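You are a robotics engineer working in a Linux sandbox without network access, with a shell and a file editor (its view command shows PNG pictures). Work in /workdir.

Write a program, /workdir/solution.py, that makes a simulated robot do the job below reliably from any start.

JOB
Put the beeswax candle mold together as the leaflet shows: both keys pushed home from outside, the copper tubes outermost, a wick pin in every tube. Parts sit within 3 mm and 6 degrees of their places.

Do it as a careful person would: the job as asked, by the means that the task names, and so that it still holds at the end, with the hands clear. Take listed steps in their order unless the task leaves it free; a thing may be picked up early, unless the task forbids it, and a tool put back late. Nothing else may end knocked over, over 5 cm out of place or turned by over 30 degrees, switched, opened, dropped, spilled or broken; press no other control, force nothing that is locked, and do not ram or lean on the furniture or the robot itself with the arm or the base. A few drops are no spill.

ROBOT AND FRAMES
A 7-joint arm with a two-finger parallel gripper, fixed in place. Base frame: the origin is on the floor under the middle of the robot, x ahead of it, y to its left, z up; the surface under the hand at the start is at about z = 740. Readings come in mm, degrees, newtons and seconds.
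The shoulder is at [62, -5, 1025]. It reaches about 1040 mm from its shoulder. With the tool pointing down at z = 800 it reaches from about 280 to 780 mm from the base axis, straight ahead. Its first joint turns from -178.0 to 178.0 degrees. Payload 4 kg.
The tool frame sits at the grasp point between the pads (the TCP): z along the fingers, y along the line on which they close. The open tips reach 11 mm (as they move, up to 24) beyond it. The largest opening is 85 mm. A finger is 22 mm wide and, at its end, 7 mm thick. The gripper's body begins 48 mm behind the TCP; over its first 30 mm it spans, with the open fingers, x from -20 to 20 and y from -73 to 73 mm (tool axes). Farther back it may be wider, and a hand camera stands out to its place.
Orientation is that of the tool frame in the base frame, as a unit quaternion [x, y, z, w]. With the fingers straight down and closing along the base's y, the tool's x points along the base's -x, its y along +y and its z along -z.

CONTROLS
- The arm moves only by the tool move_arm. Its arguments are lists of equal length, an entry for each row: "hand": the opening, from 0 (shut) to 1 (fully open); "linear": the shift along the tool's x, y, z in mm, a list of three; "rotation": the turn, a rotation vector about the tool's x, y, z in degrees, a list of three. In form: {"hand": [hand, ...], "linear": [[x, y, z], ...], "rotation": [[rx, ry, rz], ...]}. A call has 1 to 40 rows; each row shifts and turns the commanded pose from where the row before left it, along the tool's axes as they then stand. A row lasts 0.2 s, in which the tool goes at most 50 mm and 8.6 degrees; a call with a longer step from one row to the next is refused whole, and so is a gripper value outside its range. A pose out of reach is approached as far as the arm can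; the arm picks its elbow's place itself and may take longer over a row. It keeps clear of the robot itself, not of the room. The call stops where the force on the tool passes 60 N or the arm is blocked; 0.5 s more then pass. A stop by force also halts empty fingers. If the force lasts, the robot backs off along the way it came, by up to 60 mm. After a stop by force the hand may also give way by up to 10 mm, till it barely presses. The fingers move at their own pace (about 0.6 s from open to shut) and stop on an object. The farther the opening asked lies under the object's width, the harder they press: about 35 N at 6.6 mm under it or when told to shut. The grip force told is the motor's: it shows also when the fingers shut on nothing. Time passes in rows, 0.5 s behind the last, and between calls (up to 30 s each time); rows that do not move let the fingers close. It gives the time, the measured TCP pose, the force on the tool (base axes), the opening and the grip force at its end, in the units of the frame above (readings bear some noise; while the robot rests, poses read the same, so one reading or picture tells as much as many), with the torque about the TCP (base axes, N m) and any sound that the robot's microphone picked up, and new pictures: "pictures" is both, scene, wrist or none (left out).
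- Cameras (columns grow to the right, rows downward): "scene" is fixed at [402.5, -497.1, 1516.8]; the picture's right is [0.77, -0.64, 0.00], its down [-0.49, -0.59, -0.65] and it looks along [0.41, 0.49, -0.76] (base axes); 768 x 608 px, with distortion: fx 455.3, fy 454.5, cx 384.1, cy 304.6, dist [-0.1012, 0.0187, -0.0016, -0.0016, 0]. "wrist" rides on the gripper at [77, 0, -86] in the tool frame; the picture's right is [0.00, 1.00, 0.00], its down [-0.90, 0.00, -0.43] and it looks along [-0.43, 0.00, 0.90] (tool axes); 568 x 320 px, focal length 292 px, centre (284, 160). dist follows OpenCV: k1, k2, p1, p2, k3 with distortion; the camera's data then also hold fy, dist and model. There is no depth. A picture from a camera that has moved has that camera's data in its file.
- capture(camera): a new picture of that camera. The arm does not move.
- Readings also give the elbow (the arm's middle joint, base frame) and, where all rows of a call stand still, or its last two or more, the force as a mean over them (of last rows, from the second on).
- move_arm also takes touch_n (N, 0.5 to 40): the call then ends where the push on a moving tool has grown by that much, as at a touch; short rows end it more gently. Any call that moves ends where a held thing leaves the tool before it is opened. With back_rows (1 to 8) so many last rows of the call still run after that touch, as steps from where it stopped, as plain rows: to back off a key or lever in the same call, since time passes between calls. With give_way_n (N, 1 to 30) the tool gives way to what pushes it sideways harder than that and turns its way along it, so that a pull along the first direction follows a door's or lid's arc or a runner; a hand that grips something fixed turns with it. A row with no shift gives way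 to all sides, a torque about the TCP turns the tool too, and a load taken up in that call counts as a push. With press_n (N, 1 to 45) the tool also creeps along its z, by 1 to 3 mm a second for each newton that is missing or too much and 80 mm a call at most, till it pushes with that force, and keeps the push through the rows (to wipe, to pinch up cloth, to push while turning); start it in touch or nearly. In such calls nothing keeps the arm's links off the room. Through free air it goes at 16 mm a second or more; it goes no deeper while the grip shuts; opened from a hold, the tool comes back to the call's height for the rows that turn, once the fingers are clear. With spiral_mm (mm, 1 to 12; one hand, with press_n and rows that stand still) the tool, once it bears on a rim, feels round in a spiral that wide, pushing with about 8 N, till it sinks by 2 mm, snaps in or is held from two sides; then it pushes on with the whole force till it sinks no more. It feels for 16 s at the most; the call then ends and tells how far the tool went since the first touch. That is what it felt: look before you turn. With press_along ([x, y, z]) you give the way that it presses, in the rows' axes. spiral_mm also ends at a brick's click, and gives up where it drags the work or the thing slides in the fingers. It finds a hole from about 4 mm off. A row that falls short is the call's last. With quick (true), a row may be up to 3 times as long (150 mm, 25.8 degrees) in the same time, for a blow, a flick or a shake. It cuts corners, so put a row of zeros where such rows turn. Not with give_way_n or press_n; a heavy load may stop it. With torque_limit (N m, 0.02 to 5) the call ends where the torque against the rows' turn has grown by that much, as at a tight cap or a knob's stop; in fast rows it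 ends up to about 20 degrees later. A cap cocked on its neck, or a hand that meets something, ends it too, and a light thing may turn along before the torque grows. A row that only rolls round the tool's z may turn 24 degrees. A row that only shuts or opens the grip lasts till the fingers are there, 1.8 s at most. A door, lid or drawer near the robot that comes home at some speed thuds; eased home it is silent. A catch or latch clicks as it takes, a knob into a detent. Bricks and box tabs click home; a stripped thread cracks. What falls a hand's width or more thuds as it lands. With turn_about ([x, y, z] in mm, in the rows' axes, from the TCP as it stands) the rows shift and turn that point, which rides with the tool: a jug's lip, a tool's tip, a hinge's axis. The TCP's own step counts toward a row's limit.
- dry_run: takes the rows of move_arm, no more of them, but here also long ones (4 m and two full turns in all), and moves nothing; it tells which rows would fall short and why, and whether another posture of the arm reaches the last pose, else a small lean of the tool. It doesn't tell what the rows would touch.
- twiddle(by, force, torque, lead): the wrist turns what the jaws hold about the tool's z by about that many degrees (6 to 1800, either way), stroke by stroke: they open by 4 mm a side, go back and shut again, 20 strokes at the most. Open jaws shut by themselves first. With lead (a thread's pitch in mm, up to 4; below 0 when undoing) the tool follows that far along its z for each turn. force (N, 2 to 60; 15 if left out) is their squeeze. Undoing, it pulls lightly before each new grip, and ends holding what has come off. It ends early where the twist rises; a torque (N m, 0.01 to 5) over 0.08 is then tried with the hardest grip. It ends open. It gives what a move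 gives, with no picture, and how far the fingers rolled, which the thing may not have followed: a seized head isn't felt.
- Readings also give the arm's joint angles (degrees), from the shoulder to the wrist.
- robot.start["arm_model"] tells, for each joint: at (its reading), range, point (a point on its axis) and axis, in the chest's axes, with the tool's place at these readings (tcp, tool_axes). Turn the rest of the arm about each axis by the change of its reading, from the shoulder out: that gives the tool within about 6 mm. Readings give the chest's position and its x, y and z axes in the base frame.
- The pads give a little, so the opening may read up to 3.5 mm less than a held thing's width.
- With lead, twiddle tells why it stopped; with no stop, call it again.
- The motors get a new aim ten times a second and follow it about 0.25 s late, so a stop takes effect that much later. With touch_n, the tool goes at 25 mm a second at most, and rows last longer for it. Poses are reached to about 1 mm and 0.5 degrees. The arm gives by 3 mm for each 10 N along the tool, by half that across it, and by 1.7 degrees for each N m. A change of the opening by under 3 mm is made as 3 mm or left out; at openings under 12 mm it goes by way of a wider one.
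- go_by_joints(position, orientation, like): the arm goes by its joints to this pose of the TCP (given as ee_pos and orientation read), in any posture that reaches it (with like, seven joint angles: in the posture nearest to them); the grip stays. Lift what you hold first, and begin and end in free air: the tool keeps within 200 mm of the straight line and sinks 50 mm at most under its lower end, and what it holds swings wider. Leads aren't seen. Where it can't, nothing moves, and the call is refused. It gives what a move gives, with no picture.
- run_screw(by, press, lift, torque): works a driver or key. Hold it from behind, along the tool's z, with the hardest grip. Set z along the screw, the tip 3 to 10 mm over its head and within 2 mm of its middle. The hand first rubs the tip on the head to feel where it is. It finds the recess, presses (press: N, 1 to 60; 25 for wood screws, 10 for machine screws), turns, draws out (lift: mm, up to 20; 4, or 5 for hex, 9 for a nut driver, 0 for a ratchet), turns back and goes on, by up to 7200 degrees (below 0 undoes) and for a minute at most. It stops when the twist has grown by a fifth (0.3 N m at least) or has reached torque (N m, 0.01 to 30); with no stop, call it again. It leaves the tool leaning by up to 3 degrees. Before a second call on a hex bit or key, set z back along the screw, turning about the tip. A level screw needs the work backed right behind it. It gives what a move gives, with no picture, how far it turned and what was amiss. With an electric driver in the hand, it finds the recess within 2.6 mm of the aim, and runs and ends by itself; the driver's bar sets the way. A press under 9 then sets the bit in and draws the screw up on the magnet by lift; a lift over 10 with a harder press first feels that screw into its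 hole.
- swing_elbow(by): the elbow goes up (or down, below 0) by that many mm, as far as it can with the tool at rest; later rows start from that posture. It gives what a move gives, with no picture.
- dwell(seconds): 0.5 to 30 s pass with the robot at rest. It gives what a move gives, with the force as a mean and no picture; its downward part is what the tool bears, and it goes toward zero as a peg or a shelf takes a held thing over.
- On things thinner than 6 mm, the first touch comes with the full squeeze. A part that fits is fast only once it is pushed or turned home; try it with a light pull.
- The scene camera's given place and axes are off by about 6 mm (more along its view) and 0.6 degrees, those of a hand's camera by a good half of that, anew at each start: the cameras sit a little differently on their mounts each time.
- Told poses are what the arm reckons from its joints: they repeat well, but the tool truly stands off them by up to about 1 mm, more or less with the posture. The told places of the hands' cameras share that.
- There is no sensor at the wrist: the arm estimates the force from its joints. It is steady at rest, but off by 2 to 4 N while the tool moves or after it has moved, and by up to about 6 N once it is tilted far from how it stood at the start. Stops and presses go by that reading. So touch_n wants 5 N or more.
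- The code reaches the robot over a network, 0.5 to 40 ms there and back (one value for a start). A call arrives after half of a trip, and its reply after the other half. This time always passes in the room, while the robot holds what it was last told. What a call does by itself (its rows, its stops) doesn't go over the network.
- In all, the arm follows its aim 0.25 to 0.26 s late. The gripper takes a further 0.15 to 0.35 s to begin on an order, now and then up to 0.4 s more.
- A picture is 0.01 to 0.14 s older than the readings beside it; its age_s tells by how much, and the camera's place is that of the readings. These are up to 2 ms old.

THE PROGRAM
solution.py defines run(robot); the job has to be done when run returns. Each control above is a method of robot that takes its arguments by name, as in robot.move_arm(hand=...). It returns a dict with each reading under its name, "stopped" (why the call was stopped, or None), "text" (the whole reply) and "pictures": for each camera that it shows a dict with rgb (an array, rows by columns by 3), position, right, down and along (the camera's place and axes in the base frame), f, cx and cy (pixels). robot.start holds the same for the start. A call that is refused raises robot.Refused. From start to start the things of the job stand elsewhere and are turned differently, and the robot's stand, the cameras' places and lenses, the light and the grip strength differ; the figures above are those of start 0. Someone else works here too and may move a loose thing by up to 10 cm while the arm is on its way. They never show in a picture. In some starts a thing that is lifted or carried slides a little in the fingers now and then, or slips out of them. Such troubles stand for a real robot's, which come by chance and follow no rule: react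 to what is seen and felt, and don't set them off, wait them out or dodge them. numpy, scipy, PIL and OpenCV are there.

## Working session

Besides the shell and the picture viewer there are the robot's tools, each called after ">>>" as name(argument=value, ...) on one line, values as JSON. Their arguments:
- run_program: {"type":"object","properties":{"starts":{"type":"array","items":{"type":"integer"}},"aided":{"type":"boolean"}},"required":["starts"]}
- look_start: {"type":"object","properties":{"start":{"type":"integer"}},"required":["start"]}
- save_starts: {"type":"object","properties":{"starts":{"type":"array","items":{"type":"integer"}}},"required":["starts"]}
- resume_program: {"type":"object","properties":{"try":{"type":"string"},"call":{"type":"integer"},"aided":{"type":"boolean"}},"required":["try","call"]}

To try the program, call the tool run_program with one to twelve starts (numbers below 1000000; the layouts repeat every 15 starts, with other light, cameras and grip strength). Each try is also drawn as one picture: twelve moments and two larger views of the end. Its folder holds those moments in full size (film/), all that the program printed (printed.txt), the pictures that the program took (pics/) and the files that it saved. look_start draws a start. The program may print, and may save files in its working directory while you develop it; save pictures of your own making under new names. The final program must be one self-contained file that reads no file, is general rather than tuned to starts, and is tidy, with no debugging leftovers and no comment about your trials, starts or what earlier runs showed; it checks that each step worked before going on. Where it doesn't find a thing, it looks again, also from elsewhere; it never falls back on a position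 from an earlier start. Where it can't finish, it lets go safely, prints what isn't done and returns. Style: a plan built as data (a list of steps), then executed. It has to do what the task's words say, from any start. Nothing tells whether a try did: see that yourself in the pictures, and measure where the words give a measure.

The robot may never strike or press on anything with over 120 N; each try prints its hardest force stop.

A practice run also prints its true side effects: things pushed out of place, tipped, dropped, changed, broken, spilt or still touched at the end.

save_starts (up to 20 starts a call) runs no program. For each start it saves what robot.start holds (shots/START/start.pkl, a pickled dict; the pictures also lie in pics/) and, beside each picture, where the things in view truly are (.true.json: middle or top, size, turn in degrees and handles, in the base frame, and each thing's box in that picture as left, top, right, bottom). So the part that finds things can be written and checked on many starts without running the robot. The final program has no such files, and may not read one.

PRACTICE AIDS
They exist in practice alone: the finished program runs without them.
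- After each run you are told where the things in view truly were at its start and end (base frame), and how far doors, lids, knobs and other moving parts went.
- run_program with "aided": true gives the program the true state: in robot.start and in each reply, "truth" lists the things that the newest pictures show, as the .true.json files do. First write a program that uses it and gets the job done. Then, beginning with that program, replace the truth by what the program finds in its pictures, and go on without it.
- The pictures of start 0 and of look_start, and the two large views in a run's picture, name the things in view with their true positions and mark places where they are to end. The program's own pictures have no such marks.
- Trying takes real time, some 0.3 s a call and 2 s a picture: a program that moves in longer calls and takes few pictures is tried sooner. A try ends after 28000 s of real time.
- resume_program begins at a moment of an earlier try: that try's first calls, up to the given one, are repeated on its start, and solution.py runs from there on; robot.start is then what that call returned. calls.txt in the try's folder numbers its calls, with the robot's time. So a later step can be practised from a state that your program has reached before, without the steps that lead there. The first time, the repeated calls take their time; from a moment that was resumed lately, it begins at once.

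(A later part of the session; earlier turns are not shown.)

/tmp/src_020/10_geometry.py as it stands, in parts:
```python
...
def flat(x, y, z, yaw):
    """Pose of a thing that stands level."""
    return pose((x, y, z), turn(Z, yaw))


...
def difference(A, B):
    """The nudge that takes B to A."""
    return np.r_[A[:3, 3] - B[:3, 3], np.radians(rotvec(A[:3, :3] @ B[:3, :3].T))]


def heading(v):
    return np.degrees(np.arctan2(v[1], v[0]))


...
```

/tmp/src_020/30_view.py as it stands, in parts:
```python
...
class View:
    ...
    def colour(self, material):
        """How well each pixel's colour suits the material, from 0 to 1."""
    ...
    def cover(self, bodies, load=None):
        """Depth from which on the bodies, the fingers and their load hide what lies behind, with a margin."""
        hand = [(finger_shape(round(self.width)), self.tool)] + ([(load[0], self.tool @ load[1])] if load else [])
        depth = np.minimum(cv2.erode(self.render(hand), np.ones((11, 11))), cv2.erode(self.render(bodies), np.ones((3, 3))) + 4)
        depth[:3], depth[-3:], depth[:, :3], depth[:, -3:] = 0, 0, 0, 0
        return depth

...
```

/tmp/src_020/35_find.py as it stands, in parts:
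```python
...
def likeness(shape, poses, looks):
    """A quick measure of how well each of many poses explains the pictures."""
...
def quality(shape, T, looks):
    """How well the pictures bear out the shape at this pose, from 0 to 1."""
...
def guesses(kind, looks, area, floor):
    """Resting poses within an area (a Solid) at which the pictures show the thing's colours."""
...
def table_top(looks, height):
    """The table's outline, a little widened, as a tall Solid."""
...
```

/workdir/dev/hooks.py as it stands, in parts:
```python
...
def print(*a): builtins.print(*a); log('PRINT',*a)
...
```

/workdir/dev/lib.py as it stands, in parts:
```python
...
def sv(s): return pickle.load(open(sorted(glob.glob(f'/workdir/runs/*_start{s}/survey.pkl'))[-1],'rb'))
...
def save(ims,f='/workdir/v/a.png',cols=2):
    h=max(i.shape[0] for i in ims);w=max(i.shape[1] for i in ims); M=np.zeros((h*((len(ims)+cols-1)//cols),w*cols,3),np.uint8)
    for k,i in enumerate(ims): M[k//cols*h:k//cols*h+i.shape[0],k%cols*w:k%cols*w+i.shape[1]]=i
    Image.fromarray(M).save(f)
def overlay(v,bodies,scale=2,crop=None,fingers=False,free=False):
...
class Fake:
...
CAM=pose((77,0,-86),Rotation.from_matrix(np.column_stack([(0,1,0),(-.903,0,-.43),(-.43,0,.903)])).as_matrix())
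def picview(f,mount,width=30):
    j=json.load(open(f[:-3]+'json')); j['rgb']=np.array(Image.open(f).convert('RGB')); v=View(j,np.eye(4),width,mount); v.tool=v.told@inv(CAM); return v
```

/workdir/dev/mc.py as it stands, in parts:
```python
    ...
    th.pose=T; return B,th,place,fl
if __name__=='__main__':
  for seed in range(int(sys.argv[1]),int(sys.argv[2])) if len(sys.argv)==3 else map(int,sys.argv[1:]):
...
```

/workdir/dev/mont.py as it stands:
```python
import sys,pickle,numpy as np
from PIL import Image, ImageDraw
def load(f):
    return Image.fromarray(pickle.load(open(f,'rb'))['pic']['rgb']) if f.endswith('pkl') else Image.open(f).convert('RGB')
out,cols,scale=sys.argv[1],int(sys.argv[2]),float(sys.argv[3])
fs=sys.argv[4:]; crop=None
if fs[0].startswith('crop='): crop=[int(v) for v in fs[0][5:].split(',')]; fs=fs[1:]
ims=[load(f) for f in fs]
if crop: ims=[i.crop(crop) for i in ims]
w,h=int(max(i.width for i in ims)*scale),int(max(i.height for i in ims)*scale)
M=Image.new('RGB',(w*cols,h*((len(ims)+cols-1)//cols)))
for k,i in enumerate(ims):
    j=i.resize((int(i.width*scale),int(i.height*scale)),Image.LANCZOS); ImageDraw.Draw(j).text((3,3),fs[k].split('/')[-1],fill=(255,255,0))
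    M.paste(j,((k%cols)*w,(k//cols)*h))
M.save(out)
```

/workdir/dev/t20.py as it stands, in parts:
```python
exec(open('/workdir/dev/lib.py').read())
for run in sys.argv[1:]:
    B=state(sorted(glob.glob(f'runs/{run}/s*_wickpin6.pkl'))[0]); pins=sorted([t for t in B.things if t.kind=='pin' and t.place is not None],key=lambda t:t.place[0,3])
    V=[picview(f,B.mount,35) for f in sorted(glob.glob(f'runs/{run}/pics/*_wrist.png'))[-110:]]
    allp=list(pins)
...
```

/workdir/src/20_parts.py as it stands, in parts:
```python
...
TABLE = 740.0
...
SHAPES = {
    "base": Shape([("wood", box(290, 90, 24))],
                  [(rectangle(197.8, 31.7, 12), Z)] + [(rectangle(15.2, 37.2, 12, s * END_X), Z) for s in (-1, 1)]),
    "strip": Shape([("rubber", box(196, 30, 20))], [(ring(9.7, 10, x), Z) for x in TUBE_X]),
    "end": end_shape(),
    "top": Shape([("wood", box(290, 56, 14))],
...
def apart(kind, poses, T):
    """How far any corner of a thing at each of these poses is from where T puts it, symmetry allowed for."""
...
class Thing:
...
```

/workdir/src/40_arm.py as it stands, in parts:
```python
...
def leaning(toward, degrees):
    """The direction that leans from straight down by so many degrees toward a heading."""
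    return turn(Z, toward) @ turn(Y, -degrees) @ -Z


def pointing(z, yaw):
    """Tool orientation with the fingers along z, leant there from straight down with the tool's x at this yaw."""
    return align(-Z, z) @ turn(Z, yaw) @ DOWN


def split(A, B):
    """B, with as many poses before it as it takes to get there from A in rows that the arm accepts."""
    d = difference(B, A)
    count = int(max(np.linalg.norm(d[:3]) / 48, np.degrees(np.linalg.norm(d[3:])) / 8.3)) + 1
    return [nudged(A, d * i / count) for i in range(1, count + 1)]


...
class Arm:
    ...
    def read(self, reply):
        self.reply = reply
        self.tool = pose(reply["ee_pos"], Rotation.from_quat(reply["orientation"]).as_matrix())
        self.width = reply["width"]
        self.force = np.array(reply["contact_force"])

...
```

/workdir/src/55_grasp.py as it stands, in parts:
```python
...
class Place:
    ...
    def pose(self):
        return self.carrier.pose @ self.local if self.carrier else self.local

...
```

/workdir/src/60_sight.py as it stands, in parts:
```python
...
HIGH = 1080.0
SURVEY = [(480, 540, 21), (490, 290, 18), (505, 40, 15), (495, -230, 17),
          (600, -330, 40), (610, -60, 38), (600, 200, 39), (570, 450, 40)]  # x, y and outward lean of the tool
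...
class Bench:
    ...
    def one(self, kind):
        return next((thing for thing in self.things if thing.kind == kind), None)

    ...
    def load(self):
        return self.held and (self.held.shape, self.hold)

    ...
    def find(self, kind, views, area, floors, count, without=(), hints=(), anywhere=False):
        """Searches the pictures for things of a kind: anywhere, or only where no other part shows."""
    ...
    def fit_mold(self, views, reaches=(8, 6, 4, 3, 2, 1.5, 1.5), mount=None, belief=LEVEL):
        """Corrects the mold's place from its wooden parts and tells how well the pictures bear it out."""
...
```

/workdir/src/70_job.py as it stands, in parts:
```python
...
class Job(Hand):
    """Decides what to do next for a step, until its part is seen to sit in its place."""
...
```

```bash
cd /workdir; cat src/65_hand.py; cat src/70_job.py
```

```text
# ---------------------------------------------------------------- taking and setting down

TOUCH = 8.0
PUSH = 20.0
FINE = (6, 4, 3, 2, 1.5, 1.5)
SEEN = {"pin": 0.3}
RETRY_OFFSETS = [(0, 0), (0, 0), (1.2, 0), (-1.2, 0), (0, 1.2), (0, -1.2)]  # across and along the pads' closing line
ROUND_OFFSETS = [(0, 0), (0, 0), (3, 0), (-3, 0), (6, 0), (-6, 0), (0, 2.5), (0, -2.5)]


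def seen_enough(kind, score):
    return score > SEEN.get(kind, 0.45)


def column(centre, radius):
    return Solid(lathe((radius, 0), (radius, 2000)) + centre * (1, 1, 0))


class Hand(Bench):
    """Finds single parts again, takes them and sets them down."""

    def study(self, thing, views, starts, belief=stiffness(3, 5)):
        """How well the pictures bear out the thing near the best of these poses, and its pose there."""
        looks = self.looks(views, thing)
        fits = [fit_part(thing.kind, T, looks, belief, FINE) for T in starts]
        return max(((quality(thing.shape, T, looks), T) for T in fits), key=lambda pair: pair[0])

    def close_looks(self, thing, count=2, further=0, like=None):
        marks, distance = apply(thing.pose, thing.shape.skin[0][:40]), max(190, 1.8 * thing.shape.radius) + further
        views, without = [], self.mold if thing.kind == "base" else [thing]
        for _ in range(count):
            views.append(self.look(marks, distance, without, like, views))
        return views

    def sighted(self, thing, views, radius, floors):
        """Whether the pictures show a loose part within a radius of where it was; notes its pose if so."""
        score, T = self.study(thing, views, [thing.pose])
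        if score < 0.7 or apart(thing.kind, T, thing.pose) > 4:
            area = column(thing.pose[:3, 3], radius)
            hints = [T] + [U for U in self.haunts(thing.kind) if area.distance(U[:3, 3]) < 0]
            starts = [U for anywhere in (False, True)
                      for _, U in self.find(thing.kind, views, area, floors, 1, [thing], hints, anywhere)]
            score, T = self.study(thing, views, [T, *starts])
        self.score = score
        if seen_enough(thing.kind, score):
            thing.pose = shifted(T, max(0, TABLE - thing.shape.lowest(T)) * Z)
        return seen_enough(thing.kind, score)

    def locate(self, thing):
        """Looks at a loose part from close by; if it has gone from there, looks round for it."""
        def close_by():
            return self.sighted(thing, self.close_looks(thing), 20, [thing.shape.lowest(thing.pose)])

        if not thing.astray and close_by():
            return
        carriers = [other for other in filter(None, map(self.one, CARRIERS)) if over(other, thing) and not thing.astray]
        thing.astray, views = False, self.close_looks(thing, 3, 170)
        if any(self.study(carrier, views, [carrier.pose], LEVEL)[0] < 0.45 for carrier in carriers):
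            self.survey()
            raise Trouble(f"the {carriers[0].kind} was not where it had been")
        if not (self.sighted(thing, views, 170, FLOORS) and close_by()):
            self.things.remove(thing)
            raise Trouble(f"the {thing.kind} is not where it was")

    def check_mold(self, views):
        """Corrects the mold's place from these pictures; if it has gone from there, looks round for it."""
        base = self.one("base")
        before = base.pose
        if self.fit_mold(views) > 0.4:
            return
        self.move_mold(before)
        views = self.close_looks(base, 3, 130)
        found = self.find("base", views, column(before[:3, 3], 170), [TABLE], 1, self.mold, [before])
        if found:
            self.move_mold(min((found[0][1] @ twist for twist in HALF_TURN), key=lambda T: angle(T[:3, 0], before[:3, 0])))
            self.fit_mold(views)
            self.fit_mold(self.close_looks(base))
        raise Trouble("the mold was not where it had been")

    def pick(self, thing, grasp):
        thing.pose = thing.pose @ grasp.take.twist
        tool = thing.pose @ inv(grasp.hold)
        self.arm.grip(grasp.take.opening)
        view = self.go(shifted(tool, APPROACH * backward(tool)))
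        score, T = self.study(thing, [view], [thing.pose], stiffness((0.5, 0.5, 0.15), 0.5))
        if not seen_enough(thing.kind, 1.6 * score) or apart(thing.kind, T, thing.pose) > 4:
            raise Trouble(f"the {thing.kind} has moved")
        thing.pose, tool = T, T @ inv(grasp.hold)
        blocked = self.arm.move(tool, step=6, settle=1, touch_n=TOUCH)
        if not blocked:
            self.arm.grip(grasp.pinch.width - 10)
        if blocked or abs(self.arm.width - grasp.pinch.width + 1) > 4:
            thing.fumbles += (tool,)
            raise Trouble(f"the fingers did not {'get to' if blocked else 'close on'} the {thing.kind}")
        self.held, self.pinch = thing, grasp.pinch
        self.hold = shifted(grasp.hold, (inv(self.arm.tool) @ tool)[:3, 3] * (1, 0, 1))
        rises = [shifted(thing.pose, by * Z) for by in range(20, 130, 10)]
        free = clearance(thing.shape, rises, self.bodies(thing), TABLE) > 12
        lifted = self.planner.within_reach(rises[np.argmax(free) if free.any() else -1] @ inv(self.hold))
        self.arm.move(shifted(self.arm.aim, 12 * Z), lifted, step=12, settle=2, picture=True)
        self.check_hold(self.picture())

    def shove(self, thing, tool, shift):
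        """Pushes a part along with the shut fingers."""
        way, slack = unit(shift), clearance(finger_shape(0), tool, [thing.body], -FAR)[0]
        self.arm.grip(0)
        self.go(shifted(tool, APPROACH * Z))
        if self.arm.move(tool, step=5, touch_n=TOUCH):
            tool = shifted(self.arm.tool, 2 * Z)
        self.arm.move(tool, shifted(tool, shift + slack * way), step=5, settle=1, touch_n=TOUCH)
        thing.pose = shifted(thing.pose, way * max(0, (self.arm.tool - tool)[:3, 3] @ way - slack))
        self.arm.move(tool, shifted(tool, APPROACH * Z), step=12, picture=True)
        self.picture()

    def check_hold(self, view):
        """Measures how the part sits in the fingers; a slip is believed only where it fits clearly better.
        A pin's pitch is left alone, for its rod mirrors the things round it."""
        thing, pitches = self.held, self.held.kind != "pin"
        self.check_grip()
        pivot = view.tool @ pose(apply(self.hold, self.pinch.centre))
        member = (thing.shape, inv(pivot) @ view.tool @ self.hold, self.looks([view], thing))
        starts = [(pivot, (0.4, 0.15, 0.15), 0.8) if pitches else (pivot, (0.05, 0.15, 0.15), 0.01)]
        if pitches:
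            slips = np.array([shifted(pivot, -by * backward(view.tool)) @ spin(Y, a)
                              for by in range(0, 16, 3) for a in range(-40, 41, 4)])
            likely = slips[np.argsort(-likeness(thing.shape, slips @ member[1], member[2]))[:3]]
            starts += [(T, (1, 0.3, 1), 3) for T in (pivot, *likely)]
        fits = [fit(T, [member], stiffness(shift, (0.2, pitch, 0.2), view.tool[:3, :3]), FINE) for T, shift, pitch in starts]
        moves = np.array([difference(T, pivot) for T in fits]) * (1, 1, 1, 20, 20, 20)
        fits = [T @ member[1] for T in fits]
        scores = [quality(thing.shape, T, member[2]) - min(0.14, 0.03 * np.linalg.norm(move)) for T, move in zip(fits, moves)]
        self.scores = scores
        thing.pose = fits[np.argmax(scores)]
        self.hold = inv(view.tool) @ thing.pose

    def check_rod(self):
        """Measures the held pin's pitch from where its rod is seen to end against the bare table."""
        spot = self.planner.free_spots(self.held, self.table_top)[0]
        view = self.go(self.planner.within_reach(shifted(self.arm.aim, spot + 40 * Z - apply(self.arm.aim @ self.hold, ROD_TIP))))
        pivot = pose(apply(self.hold, KNOB))
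        holds = [pivot @ spin(Y, a) @ inv(pivot) @ self.hold for a in sorted(np.arange(-45, 45, 0.5), key=abs)]
        knob, *tips = view.project(apply(view.tool, [pivot[:3, 3]] + [apply(hold, ROD_TIP) for hold in holds]))[0]
        way = 1 if tips[0][1] > knob[1] + 30 else -1
        end = view.ridge_end(knob + (0, 38 * way), way)
        self.hold = holds[np.argmin(np.abs(np.clip(np.round(tips)[:, 1], 0, view.size[1] - 1) - end))]

    def check_grip(self):
        if self.held and self.arm.width < self.pinch.width - 6:
            thing, self.held = self.held, None
            thing.pose, thing.astray = pose((*(self.arm.tool @ self.hold)[:2, 3], TABLE + 20)), True
            raise Trouble(f"the {thing.kind} slipped out of the fingers")

    def dock_at(self, place):
        return Berth(self.planner, self.held, place, 5, 0.2).dock(inv(self.hold), self.pinch.width)

    def put(self, place):
        """Sets the held part in its place under a force guard, trying again a little aside if it meets a rim."""
        dock, in_mold = self.dock_at(place), place.carrier is self.one("base")

        def goal(share):
            short = unit(place.way) * dock.early
            return shifted(place.pose @ dock.twist @ inv(self.hold), short + share * (place.way - short))

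        fresh = in_mold and self.held.shape.radius > 90
        if fresh:
            self.check_mold(self.close_looks(place.carrier, 1, like=goal(1)))
        elif place.carrier and not in_mold:
            place.carrier.pose = self.study(place.carrier, self.close_looks(place.carrier), [place.carrier.pose], LEVEL)[1]
        view = self.go(goal(1))
        for across, along in ROUND_OFFSETS if self.held.kind in ROUND else RETRY_OFFSETS:
            for _ in range(3):
                self.check_hold(view)
                if not self.check_carrier(place.carrier, view) and not fresh:
                    self.check_mold(self.close_looks(place.carrier))
                    fresh = True
                error = difference(goal(1), self.arm.tool)
                if np.linalg.norm(error[:3]) + 100 * np.linalg.norm(error[3:]) < 3:
                    break
                dock = self.dock_at(place)
                if not dock:
                    raise Trouble(f"the {self.held.kind} has turned in the fingers")
                view = self.go(goal(1))
            inward = -unit(place.way)
            sideways = unit(np.cross(self.arm.aim[:3, 1], inward))
            aside = across * sideways + along * np.cross(inward, sideways)
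            self.arm.move(shifted(goal(0.8), aside), shifted(goal(0), aside + inward), step=6, settle=1, touch_n=TOUCH)
            self.check_grip()
            short = (goal(0) - self.arm.tool)[:3, 3] @ inward
            self.after_insert(short, inward, goal(0))
            if short + dock.early < place.early + 2.5:
                return self.release(dock.opening, place.pose @ dock.twist)
            self.arm.move(shifted(self.arm.aim, -inward * (np.linalg.norm(place.way) - dock.early - short)),
                          step=10, settle=2, picture=True)
            view = self.picture()
            if self.held.kind == "pin":
                self.check_rod()
                view = self.view
        raise Trouble(f"the {self.held.kind} does not go in")

    def check_carrier(self, carrier, view):
        """Corrects the place of the mold or the rack from the picture taken just above it.
        False if the picture shows too little of the mold for that."""
        belief = stiffness((0.5, 0.5, 0.1), (0.05, 0.05, 0.2))
        if carrier is self.one("base"):
            before = carrier.pose
            if self.fit_mold([view], (4, 3, 2, 1.5, 1.5), belief=belief) < 0.3:
                self.move_mold(before)
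                return False
        elif carrier:
            carrier.pose = self.study(carrier, [view], [carrier.pose], belief)[1]
        return True

    def after_insert(self, *a):
        pass

    def release(self, opening, T):
        self.held.pose, self.held = T, None
        self.arm.grip(opening)
        self.back_off()

    def back_off(self):
        self.arm.move(shifted(self.arm.aim, APPROACH * backward(self.arm.aim)), step=12, picture=True)
        self.picture()


# ---------------------------------------------------------------- the job

@dataclass(eq=False)
class Step:
    """A stage of the leaflet, within which the order is free, and the method of Job that does the step. For a part
    also its kind, its pose relative to the base, where it enters (in its own axes) and how early it may be let go."""
    stage: int
    name: str
    action: str
    kind: str = None
    local: np.ndarray = None
    entry: np.ndarray = None
    early: float = 0.0


PLAN = [
    Step(1, "survey of the table", "explore"),
    Step(2, "sealing strip", "assemble", "strip", pose((0, 0, 12)), 20 * Z, 3),
    *[Step(3, f"end {i + 1}", "assemble", "end", pose((x, 0, 61.5)), 28 * Z, 6) for i, x in enumerate((-END_X, END_X))],
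    Step(4, "top", "assemble", "top", pose((0, 0, 93.5)), 50 * Z, 4),
    *[Step(5, f"key {i + 1}", "assemble", "key", spin(Z, a) @ pose((END_X + 5, 0, 110.7)), 32 * X + 1.5 * Z, 8)
      for i, a in enumerate((180, 0))],
    Step(5, "check of the keys", "inspect"),
    *[Step(6, f"tube {i + 1}", "assemble", "copper" if i in (0, 5) else "pewter", pose((x, 0, 60.5)), 104 * Z, 9)
      for i, x in enumerate(TUBE_X)],
    *[Step(7, f"wick pin {i + 1}", "assemble", "pin", pose((x, 0, 82.5)), 97 * Z, 6) for i, x in enumerate(TUBE_X)],
    Step(7, "last check", "inspect"),
]

ROUNDS = 4
ATTEMPTS = 10
KEY_SPAN = (-12.0, 24.0)  # from the tenon's inner face to the back of a key that is home
PARK_STANCES = {"key": STANCES["key"], "end": [turn(Y, 90)], "pewter": [turn(Y, 86.5)], "copper": [turn(Y, 86.5)],
                "pin": [STANCES["pin"][1]], "strip": [UPRIGHT, turn(X, 40), turn(X, -40)]}


class Job(Hand):
    """Decides what to do next for a step, until its part is seen to sit in its place."""

    def __init__(self, robot):
        super().__init__(robot)
        self.done, self.misses = {}, Counter()

    def place_of(self, step):
        return Place(self.one("base"), step.local, step.entry, step.early)

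    def haunts(self, kind):
        return super().haunts(kind) + [self.place_of(step).pose for step in self.left(PLAN) if step.kind == kind]

    def berth(self, thing, place=None, grain=15, least=CLEAR):
        return Berth(self.planner, thing, place or resting(thing.pose), grain, least)

    def choose(self, kind, place):
        """The handiest of the loose parts of a kind, or None."""
        def loose():
            return [thing for thing in self.things if thing.kind == kind and thing.place is None]

        if not loose():
            self.survey()
        if not loose():
            return None
        things = sorted(loose(), key=lambda thing: (angle(thing.pose[:3, 2], Z) // 10, np.linalg.norm(thing.pose[:2, 3])))
        near = (thing for thing in things if apart(kind, thing.pose, place.pose) < 25)
        direct = (thing for thing in things if best_grasp(self.berth(thing), self.berth(thing, place)))
        return next(itertools.chain(near, direct, (thing for thing in things if best_grasp(self.berth(thing))), things))

    def stopovers(self, thing):
        """Places where a part can be set down for a new grip: its homes, then free spots on the table."""
        bodies = self.bodies(thing)
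        for home in self.homes(thing.kind) if thing.kind != "pin" else []:
            if clearance(thing.shape, home.pose, self.bodies(thing, home.carrier), -FAR)[0] > 3:
                yield home
        for spot in self.planner.free_spots(thing, self.table_top):
            for stance, yaw in itertools.product(PARK_STANCES.get(thing.kind, [UPRIGHT]), (180, 135, 225, 90, 270, 45, 315, 0)):
                R = turn(Z, heading(spot) + yaw) @ stance
                T = pose(spot - thing.shape.lowest(pose(R=R)) * Z, R)
                if clearance(thing.shape, T, bodies, -FAR)[0] > 10 and self.table_top.distance(apply(T, thing.shape.corners)).max() < -15:
                    yield Place(None, T, 20 * R[2], 2)

    def plan(self, thing, place, grains=(15, 5), least=CLEAR):
        """A grasp that takes the part to its place, or else to a stopover from which it gets there, or None.
        A pin may also stop over in its own tube, turned askew."""
        askew = [replace(place, local=place.local @ spin(Z, a)) for a in (45, 25, -25) if thing.kind == "pin"]
        onward, fallback = [self.berth(thing, goal) for goal in (place, *askew)], None
        for grain in grains:
            source = self.berth(thing, None, grain, least)
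            if not best_grasp(source):
                continue
            direct = best_grasp(source, self.berth(thing, place, grain))
            if direct:
                return direct
            for stopover in itertools.chain(askew, self.stopovers(thing)):
                if apart(thing.kind, stopover.pose, thing.pose) < 20:
                    continue
                first, there = best_grasp(source, self.berth(thing, stopover, grain)), self.berth(thing, resting(stopover.pose))
                if first and any(best_grasp(there, goal) for goal in onward):
                    return first
                fallback = fallback or first
        return fallback

    def set_aside(self):
        """Puts the held part down wherever that is safe."""
        stopover = next((place for place in self.stopovers(self.held) if self.dock_at(place)), None)
        try:
            if stopover:
                return self.put(stopover)
        except Trouble:
            self.check_grip()
        spot = self.planner.free_spots(self.held, self.table_top)[0]
        T = self.arm.aim @ self.hold
        above = shifted(self.arm.aim, (spot - T[:3, 3]) * (1, 1, 0) + max(0, TABLE + TALLEST - self.held.shape.lowest(T)) * Z)
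        self.go(self.planner.within_reach(above))
        drop = TABLE - 5 - self.held.shape.lowest(self.arm.aim @ self.hold)
        self.arm.move(shifted(self.arm.aim, drop * Z), step=6, touch_n=TOUCH)
        self.held.astray = True
        self.release(self.arm.width + 14, self.arm.tool @ self.hold)

    def in_slot(self, thing, place):
        """Whether the part is a key whose shank has entered its tenon."""
        return thing.kind == "key" and thing.shape.distance(apply(inv(thing.pose) @ place.pose, (0, 0, -4.5))) < 0

    def push_home(self, key, place):
        """Drives a key in with one finger behind its head and the other behind the tenon."""
        span, room = np.ptp(KEY_SPAN), self.arm.kinematics.room
        for lean in (0, 2, 4, 6):
            tips, z = apply(place.pose, (np.mean(KEY_SPAN), 0, 3.5 + 0.3 * lean)), leaning(heading(place.pose[:3, 3]), lean)
            astride = max((pose(tips - tip_reach(span) * z, pointing(z, heading(place.way) + yaw)) for yaw in (90, -90)), key=room)
            if room(shifted(astride, 30 * Z)) > 0:
                break
        self.arm.grip(span + 20)
        view = self.go(shifted(astride, 30 * Z))
        score, T = self.study(key, [view], [place.pose @ pose(out * X) for out in range(0, 24, 4)], stiffness((3, 3, 0.3), 2))
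        if not seen_enough(key.kind, 1.3 * score):
            raise Trouble("the key is not to be seen in its slot")
        out = max(0, (inv(place.pose) @ T)[0, 3])
        tool = shifted(astride, out / 2 * unit(place.way))
        self.arm.opening = span + out + 17
        self.arm.move(shifted(tool, 30 * Z), settle=2)
        if self.arm.move(tool, step=6, settle=1, touch_n=TOUCH):
            raise Trouble("the fingers met something on their way to the key")
        self.arm.grip(span - 10)
        if abs(self.arm.width - span) > 2:
            raise Trouble("the key did not go home")
        key.pose = place.pose
        self.arm.grip(span + 20)
        self.back_off()

    def sits(self, thing, place, views):
        """Whether the pictures show a part in its place; it then belongs to the mold.
        The first checks of a part ask for more than the job does."""
        goal = min((place.pose @ twist for twist in equivalents(thing.kind, place.pose, 15)),
                   key=lambda T: angle(T[:3, 0], thing.pose[:3, 0]))
        strict = self.misses[thing] < 3
        starts = [shifted(goal, unit(place.way) * by) for by in (0, 5, 11)]
        if strict and thing.kind == "pin":
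            starts += [goal @ spin(Z, sign * a) for a in range(8, 45, 4) for sign in (-1, 1)]
        score, thing.pose = self.study(thing, views, starts)
        error, limit = difference(thing.pose, goal), 2.4 if strict else 3.0
        tilt = angle(thing.pose[:3, 2], goal[:3, 2]) if thing.kind in TUBES else np.degrees(np.linalg.norm(error[3:]))
        self.verdict = score, error[:3].round(1), round(tilt, 1), round(np.degrees(error[5]), 1)
        thing.place = None
        if seen_enough(thing.kind, score) and np.linalg.norm(error[:3] / (1, 1, 1.25)) < limit and tilt < 2 * limit:
            thing.place, thing.pose = inv(place.carrier.pose) @ goal, goal
        self.misses[thing] += thing.place is None
        return thing.place is not None

    def seated(self, thing, place):
        """Looks at a part that is about at its place, having pushed it home if it is a key."""
        if self.in_slot(thing, place):
            self.push_home(thing, place)
        if apart(thing.kind, thing.pose, place.pose) > 5:
            return False
        views = self.close_looks(thing)
        self.check_mold(views)
        return self.sits(thing, place, views)

    def advance(self, thing, place):
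        """Takes a part to its place, or else to where it is easier to take. False if there is no way to."""
        grasp = self.plan(thing, place)
        push = None if grasp else best_push(self.planner, thing, self.table_top)
        if push:
            self.shove(thing, *push)
            return True
        grasp = grasp or self.plan(thing, place, (5,), GRAZING)
        if grasp:
            self.pick(thing, grasp)
            self.deliver(place, grasp.place)
        return bool(grasp)

    def deliver(self, *places):
        place = next((place for place in places if self.dock_at(place)), None)
        if place:
            self.put(place)
        else:
            self.set_aside()

    def assemble(self, step):
        """Brings a part to its place. After a trouble it tries the place once more, and then a new grip."""
        place, thing, troubles = self.place_of(step), None, 0
        if self.held:
            self.set_aside()
        for _ in range(ATTEMPTS):
            try:
                if self.held and troubles % 2:
                    self.deliver(place)
                elif self.held:
                    self.set_aside()
                else:
                    if troubles == 4:
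                        troubles += 1
                        self.survey()
                    thing = thing if thing in self.things else self.choose(step.kind, place)
                    if not thing:
                        print(f"{step.name}: no {step.kind} is in sight")
                        break
                    self.locate(thing)
                    if not self.in_slot(thing, place) and not self.advance(thing, place):
                        print(f"{step.name}: the {step.kind} cannot be grasped where it is")
                        break
                if self.seated(thing, place):
                    self.done[step] = thing
                    break
            except Trouble as trouble:
                print(f"{step.name}: {trouble}")
                troubles += 1
                self.recover()

    def recover(self):
        try:
            self.check_grip()
        except Trouble as trouble:
            print(trouble)
        if not self.held:
            self.arm.grip(max(self.arm.opening, self.arm.width + 10))
        self.back_off()

    def explore(self, step):
        self.survey()
        self.done[step] = None

    def inspect(self, check):
        """Looks the mold over, and reopens the steps whose keys or pins are not seen in place even from close by.
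        A pin in its place vouches for the tube under it."""
        earlier = PLAN[:PLAN.index(check)]
        if self.left(earlier):
            return
        views = self.look_round(self.one("top"), 260, (0, 90, 180, 270))
        self.check_mold(views)
        for step in earlier:
            if step.kind in ("key", "pin"):
                thing, place = self.done[step], self.place_of(step)
                if not (self.sits(thing, place, views) or self.sits(thing, place, self.close_looks(thing))):
                    print(f"{step.name}: not in its place any more")
                    del self.done[step]
        if not self.left(earlier):
            self.done[check] = None

    def left(self, steps):
        return [step for step in steps if step not in self.done]

    def execute(self, plan):
        """Works through the stages, going over the open steps a few times; stops at a stage that stays unfinished."""
        for stage in sorted({step.stage for step in plan}):
            due = [step for step in plan if step.stage <= stage]
            for step in ROUNDS * due:
                try:
                    if step not in self.done:
                        getattr(self, step.action)(step)
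                except (Trouble, ValueError) as trouble:
                    print(f"{step.name}: {trouble}")
            if self.left(due):
                return

    def withdraw(self):
        """Lets go of whatever is held and lifts the hand clear."""
        try:
            if self.held:
                self.set_aside()
            self.rise()
        except Trouble as trouble:
            print(trouble)


def run(robot):
    job = Job(robot)
    job.execute(PLAN)
    job.withdraw()
    left = [step.name for step in job.left(PLAN)]
    print("Not done: " + ", ".join(left) if left else "The mold is assembled.")
```

```bash
cd /workdir; head -12 runs/022_start94/log.txt; head -30 runs/022_start94/calls.txt | cut -c1-150; cat runs/022_start94/pics/004_wrist.json; python dev/mont.py v/a.png 2 1 $(ls runs/022_start94/pics/*_wrist.png | sed -n 2,9p)
```

```text
[ 14   40   41   6]   mold 0.23 [2.1 5.1 1. ] [ 0.1 -0.  -0.3]
[ 22   94  261 127] survey [ -2.9   1.2 -10.9] [-0.6  0.7  0.8] {}
[ 22   94  261 127] ===== sealing strip
[ 25  137  295 129]   study strip 0.17 [-0.4  0.   1.3] [-3.7  1.2 -0.1]
[ 25  137  298 132]   study strip 0.35 [-8.6  0.9 -6.4] [  -2.7 -125.4  128.2]
[ 28  150  310 133]   study tray 0.53 [ 2.6 -0.3  0.9] [ 0.1 -0.1 -0.1]
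[ 28  150  310 133]   study strip 0.56 [ 0.3  0.3 -4.6] [ 1.1  0.4 -0.1]
[ 28  150  317 139]   study strip 0.57 [ 0.3  0.3 -4.6] [ -3.3   7.2 179.8]
[ 30  168  330 140]   study strip 0.17 [ 2.   1.6 -2.3] [ 7.2 -0.1 -0.1]
[ 30  168  332 142]   study strip 0.17 [ 2.8  1.9 -2.3] [ 8.4  0.1 -0. ]
[ 30  168  332 142] PRINT sealing strip: the strip is not where it was
[ 47  221  384 147]   mold 0.24 [ 2.8 -2.6  0. ] [0. 0. 1.]
1 1.2 s move_arm
2 8.9 s go_by_joints
3 10.1 s move_arm
4 12.4 s move_arm
5 14.7 s move_arm
6 17.0 s move_arm
7 18.7 s move_arm
8 21.0 s move_arm
9 23.3 s move_arm
10 25.6 s move_arm
11 33.9 s move_arm
12 36.1 s move_arm
13 38.2 s move_arm
14 39.8 s move_arm
15 70.1 s move_arm
16 72.8 s move_arm
17 76.2 s move_arm
18 78.0 s move_arm
19 83.1 s move_arm
20 86.2 s move_arm
21 89.6 s move_arm
22 93.6 s move_arm
23 126.9 s move_arm
24 135.9 s move_arm
25 136.6 s move_arm
26 141.8 s move_arm
27 147.2 s move_arm
28 150.3 s move_arm
29 160.8 s move_arm
30 167.7 s move_arm
{"position": [516.3, 558.7, 1187.5], "right": [0.4528, -0.8916, -0.0028], "down": [-0.8888, -0.4516, 0.0782], "along": [-0.071, -0.033, -0.997], "f": 291.8, "cx": 284.0, "cy": 160.0, "age_s": 0.108}
```

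View /workdir/v/a.png

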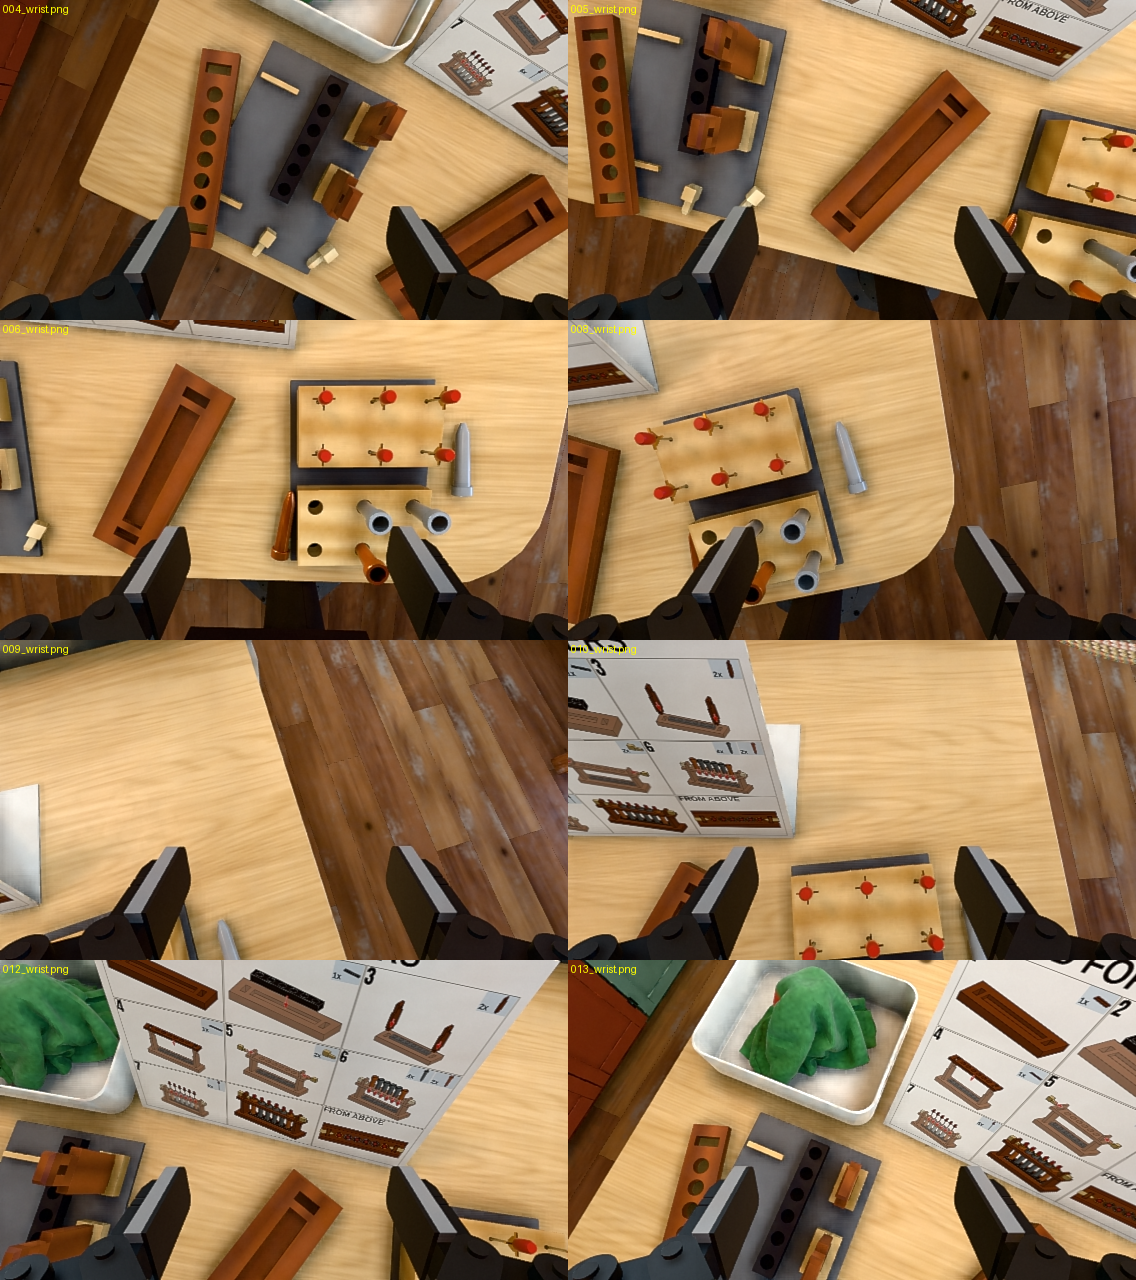

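```bash
cd /workdir; cat > dev/t21.py <<'EOF'
exec(open('/workdir/dev/lib.py').read())
def overview_files(run):
    out=[]
    fs=sorted(glob.glob(f'{run}/pics/*_wrist.png'))
    for x,y,lean in SURVEY:
        T=pose((x, y, HIGH), pointing(leaning(y / 20, lean), y / 20))@CAM
        best=None
        for f in fs[:14]:
            j=json.load(open(f[:-3]+'json'))
            if np.linalg.norm(np.array(j['position'])-T[:3,3])<8: best=f
        if best: out.append(best)
    return out
if __name__=='__main__':
  for run in sys.argv[1:]:
    fs=overview_files(run)
    if len(fs)<6: print(run,'few',len(fs)); continue
    B=Job(Fake(sv(39))); views=[picview(f,B.mount,85) for f in fs]
    B.table_top=table_top([(v,v.cover([])) for v in views],TABLE)
    t=time.time()
    f=B.find('base',views,B.table_top,[TABLE],2)
    st=sorted(glob.glob(run+'/s*_survey.pkl')); tb=None
    if st: m,th,_=pickle.load(open(st[0],'rb')); tb=[T for k,T,_ in th if k=='base'][0][:2,3]; mm=difference(m[0],np.eye(4))
    print(run[5:],len(fs),[(round(s,2),*T[:2,3].round()) for s,T in f],'run',tb,mm[:3].round(1),np.degrees(mm[3:]).round(1),round(time.time()-t))
EOF
python dev/t21.py runs/022_* runs/021_* runs/020_* 2>&1 | sed 's/np.float64//g'
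```

```text
022_start100 8 [(0.78, (558.0), (-4.0)), (0.29, (547.0), (402.0))] run [559.43  -3.23] [-1.7 -0.4 -3.2] [ 0.2  0.1 -0.2] 4
022_start90 8 [(0.85, (590.0), (138.0)), (0.57, (564.0), (160.0))] run [588.8  135.23] [ 3.7  1.1 -1.1] [-0.  -0.1  0.3] 4
022_start92 8 [(0.85, (617.0), (196.0)), (0.36, (493.0), (615.0))] run [614.66 193.09] [4.6 1.6 1.3] [-0.1 -0.2  0. ] 3
022_start94 8 [(0.37, (441.0), (670.0)), (0.3, (497.0), (234.0))] run [440.41 663.73] [ -2.9   1.2 -10.9] [-0.6  0.7  0.8] 3
022_start95 8 [(0.74, (467.0), (268.0)), (0.31, (486.0), (563.0))] run [466.13 262.72] [ 5.9 -0.1 11.8] [-0.  -0.1  0.1] 4
021_start78 8 [(0.78, (585.0), (218.0)), (0.6, (611.0), (212.0))] run [585.04 216.09] [0.8 1.4 1.1] [ 0.1  0.2 -0.2] 4
021_start86 8 [(0.73, (465.0), (116.0)), (0.36, (468.0), (62.0))] run [464.39 113.87] [2.8 2.  0.4] [ 0.2 -0.1 -0.1] 4
021_start87 8 [(0.7, (534.0), (41.0)), (0.32, (527.0), (547.0))] run [536.8   39.31] [ 1.   1.9 -4.6] [0.6 0.  0.3] 4
021_start89 8 [(0.69, (572.0), (168.0)), (0.56, (542.0), (160.0))] run [567.38 158.95] [ 6.1  4.7 -0. ] [-0.2  0.2 -0.2] 4
021_start91 8 [(0.83, (603.0), (203.0)), (0.5, (647.0), (216.0))] run [604.21 202.92] [ 0.9 -1.3  2.4] [-0.1 -0.1  0.2] 4
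020_start75 8 [(0.53, (587.0), (137.0))] run [588.14 134.17] [ 0.3  0.6 12.1] [ 0.3  0.2 -0.1] 4
020_start76 8 [(0.79, (601.0), (203.0)), (0.52, (634.0), (213.0))] run [604.62 202.36] [-0.  -2.3 -1. ] [ 0.1  0.2 -0.2] 4
020_start77 8 [(0.6, (612.0), (192.0)), (0.39, (490.0), (610.0))] run [614.73 191.97] [-0.8 -1.2  5.7] [0.1 0.1 0.4] 4
020_start79 8 [(0.83, (488.0), (222.0)), (0.34, (442.0), (671.0))] run [486.42 223.36] [-2.5  0.9 -3.3] [-0.   0.2 -0.1] 3
020_start85 8 [(0.71, (564.0), (-1.0)), (0.29, (554.0), (434.0))] run [560.66  -3.34] [ 4.1  1.2 -2. ] [-0.4 -0.3 -0.2] 5
```

```bash
cd /workdir; cat > dev/t22.py <<'EOF'
exec(open('/workdir/dev/t21.py').read().split("if __name__")[0])
for run in sys.argv[1:]:
    fs=overview_files(run)
    if len(fs)<6: print(run,'few',len(fs)); continue
    B=Job(Fake(sv(39))); views=[picview(f,B.mount,85) for f in fs]
    B.table_top=table_top([(v,v.cover([])) for v in views],TABLE)
    t=time.time()
    f=B.find('base',views,B.table_top,[TABLE],3)
    print(run[5:],round(time.time()-t))
    for s,T in f:
        B.mount[0]=np.eye(4); B.things[:]=[Thing('base',T)]
        q=B.fit_mold(views,2*(12,10,8,8,6,6,4,4,3,3,2,2,1.5,1.5),B.mount)
        mm=difference(B.mount[0],np.eye(4))
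        print('   ',round(s,2),T[:2,3].round(),'->',round(q,2),B.one('base').pose[:2,3].round(),round(heading(B.one('base').pose[:3,0])),mm[:3].round(1),np.degrees(mm[3:]).round(1),round(time.time()-t))
EOF
python dev/t22.py runs/022_start94 runs/020_start75 runs/020_start79 runs/020_start77 runs/021_start89 2>&1 | sed 's/np.float64//g'
```

```text
022_start94 4
    0.38 [441. 670.] -> 0.3 [457. 670.] -163 [ 3.2 -9.5 -7.2] [0.3 0.  0.7] 5
    0.3 [496. 233.] -> 0.89 [487. 224.] 152 [-3.1  0.9 -4.9] [-0.  -0.1  0.2] 5
020_start75 5
    0.55 [586. 137.] -> 0.84 [592. 133.] 140 [ 1.8 -1.6 11.8] [ 0.4  0.2 -0. ] 5
020_start79 3
    0.83 [488. 222.] -> 0.86 [489. 221.] 151 [ 0.1 -0.9 -4.1] [-0.   0.2 -0. ] 4
    0.34 [442. 671.] -> 0.26 [452. 670.] -164 [ 1.2 -2.8 -6.1] [0.5 0.1 0.4] 4
020_start77 5
    0.6 [613. 192.] -> 0.94 [615. 192.] -76 [-0.4 -0.7  5.5] [0.2 0.  0.4] 5
    0.39 [490. 610.] -> 0.4 [489. 611.] -158 [-3.2  5.1  5.3] [ 0.6  0.2 -0.1] 6
021_start89 6
    0.69 [573. 168.] -> 0.95 [570. 161.] 15 [ 5.   1.8 -0.1] [-0.2  0.2 -0.3] 7
    0.56 [543. 160.] -> 0.59 [540. 172.] 15 [-12.2   2.9  -1. ] [-0.2  0.  -0.3] 7
    0.54 [519. 154.] -> 0.58 [522. 156.] -165 [-2.7  2.2 -0.9] [-0.2  0.1 -0.3] 7
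```

```bash
cd /workdir; cat > dev/t23.py <<'EOF'
exec(open('/workdir/dev/t21.py').read().split("if __name__")[0])
run=sys.argv[1]
fs=overview_files(run)
B=Job(Fake(sv(39))); views=[picview(f,B.mount,85) for f in fs]
B.table_top=table_top([(v,v.cover([])) for v in views],TABLE)
looks=B.looks(views)
T=flat(486.4,223.4,752,151.5)
g=np.array(guesses('base',looks,B.table_top,TABLE)); l=likeness(SHAPES['base'],g,looks)
o=np.argsort(-l)
print(len(g))
for i in o[:14]: print(round(l[i],2),g[i][:2,3],round(heading(g[i][:3,0])),round(float(apart('base',g[i],T))))
d=apart('base',g,T); i=np.argsort(d)[:5]; print(d[i],l[i])
print('true',likeness(SHAPES['base'],T[None],looks),quality(SHAPES['base'],T,looks))
ims=[]
for v in views[:4]:
    ims+= [overlay(v,[(SHAPES['base'],T)],1), np.repeat(np.uint8(255*v.colour('wood'))[...,None],3,2)]
save(ims)
EOF
python dev/t23.py runs/022_start94
```

```text
400
0.82 [487. 221.] -29 5
0.81 [487. 221.] 151 5
0.45 [455. 237.] -29 35
0.45 [447. 245.] 151 46
0.37 [575. 173.] 151 103
0.36 [439. 245.] -29 53
0.35 [431. 253.] 151 64
0.35 [567. 173.] -29 96
0.33 [495. 245.] 136 64
0.32 [447. 669.] -161 570
0.32 [431. 685.] -170 564
0.31 [591. 165.] 151 120
0.3 [439. 653.] 29 577
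0.3 [431. 661.] -161 564
[ 4.51  4.88 35.28 45.62 51.54] [0.81 0.82 0.45 0.45 0.28]
true [0.77] 0.361612728833979
```

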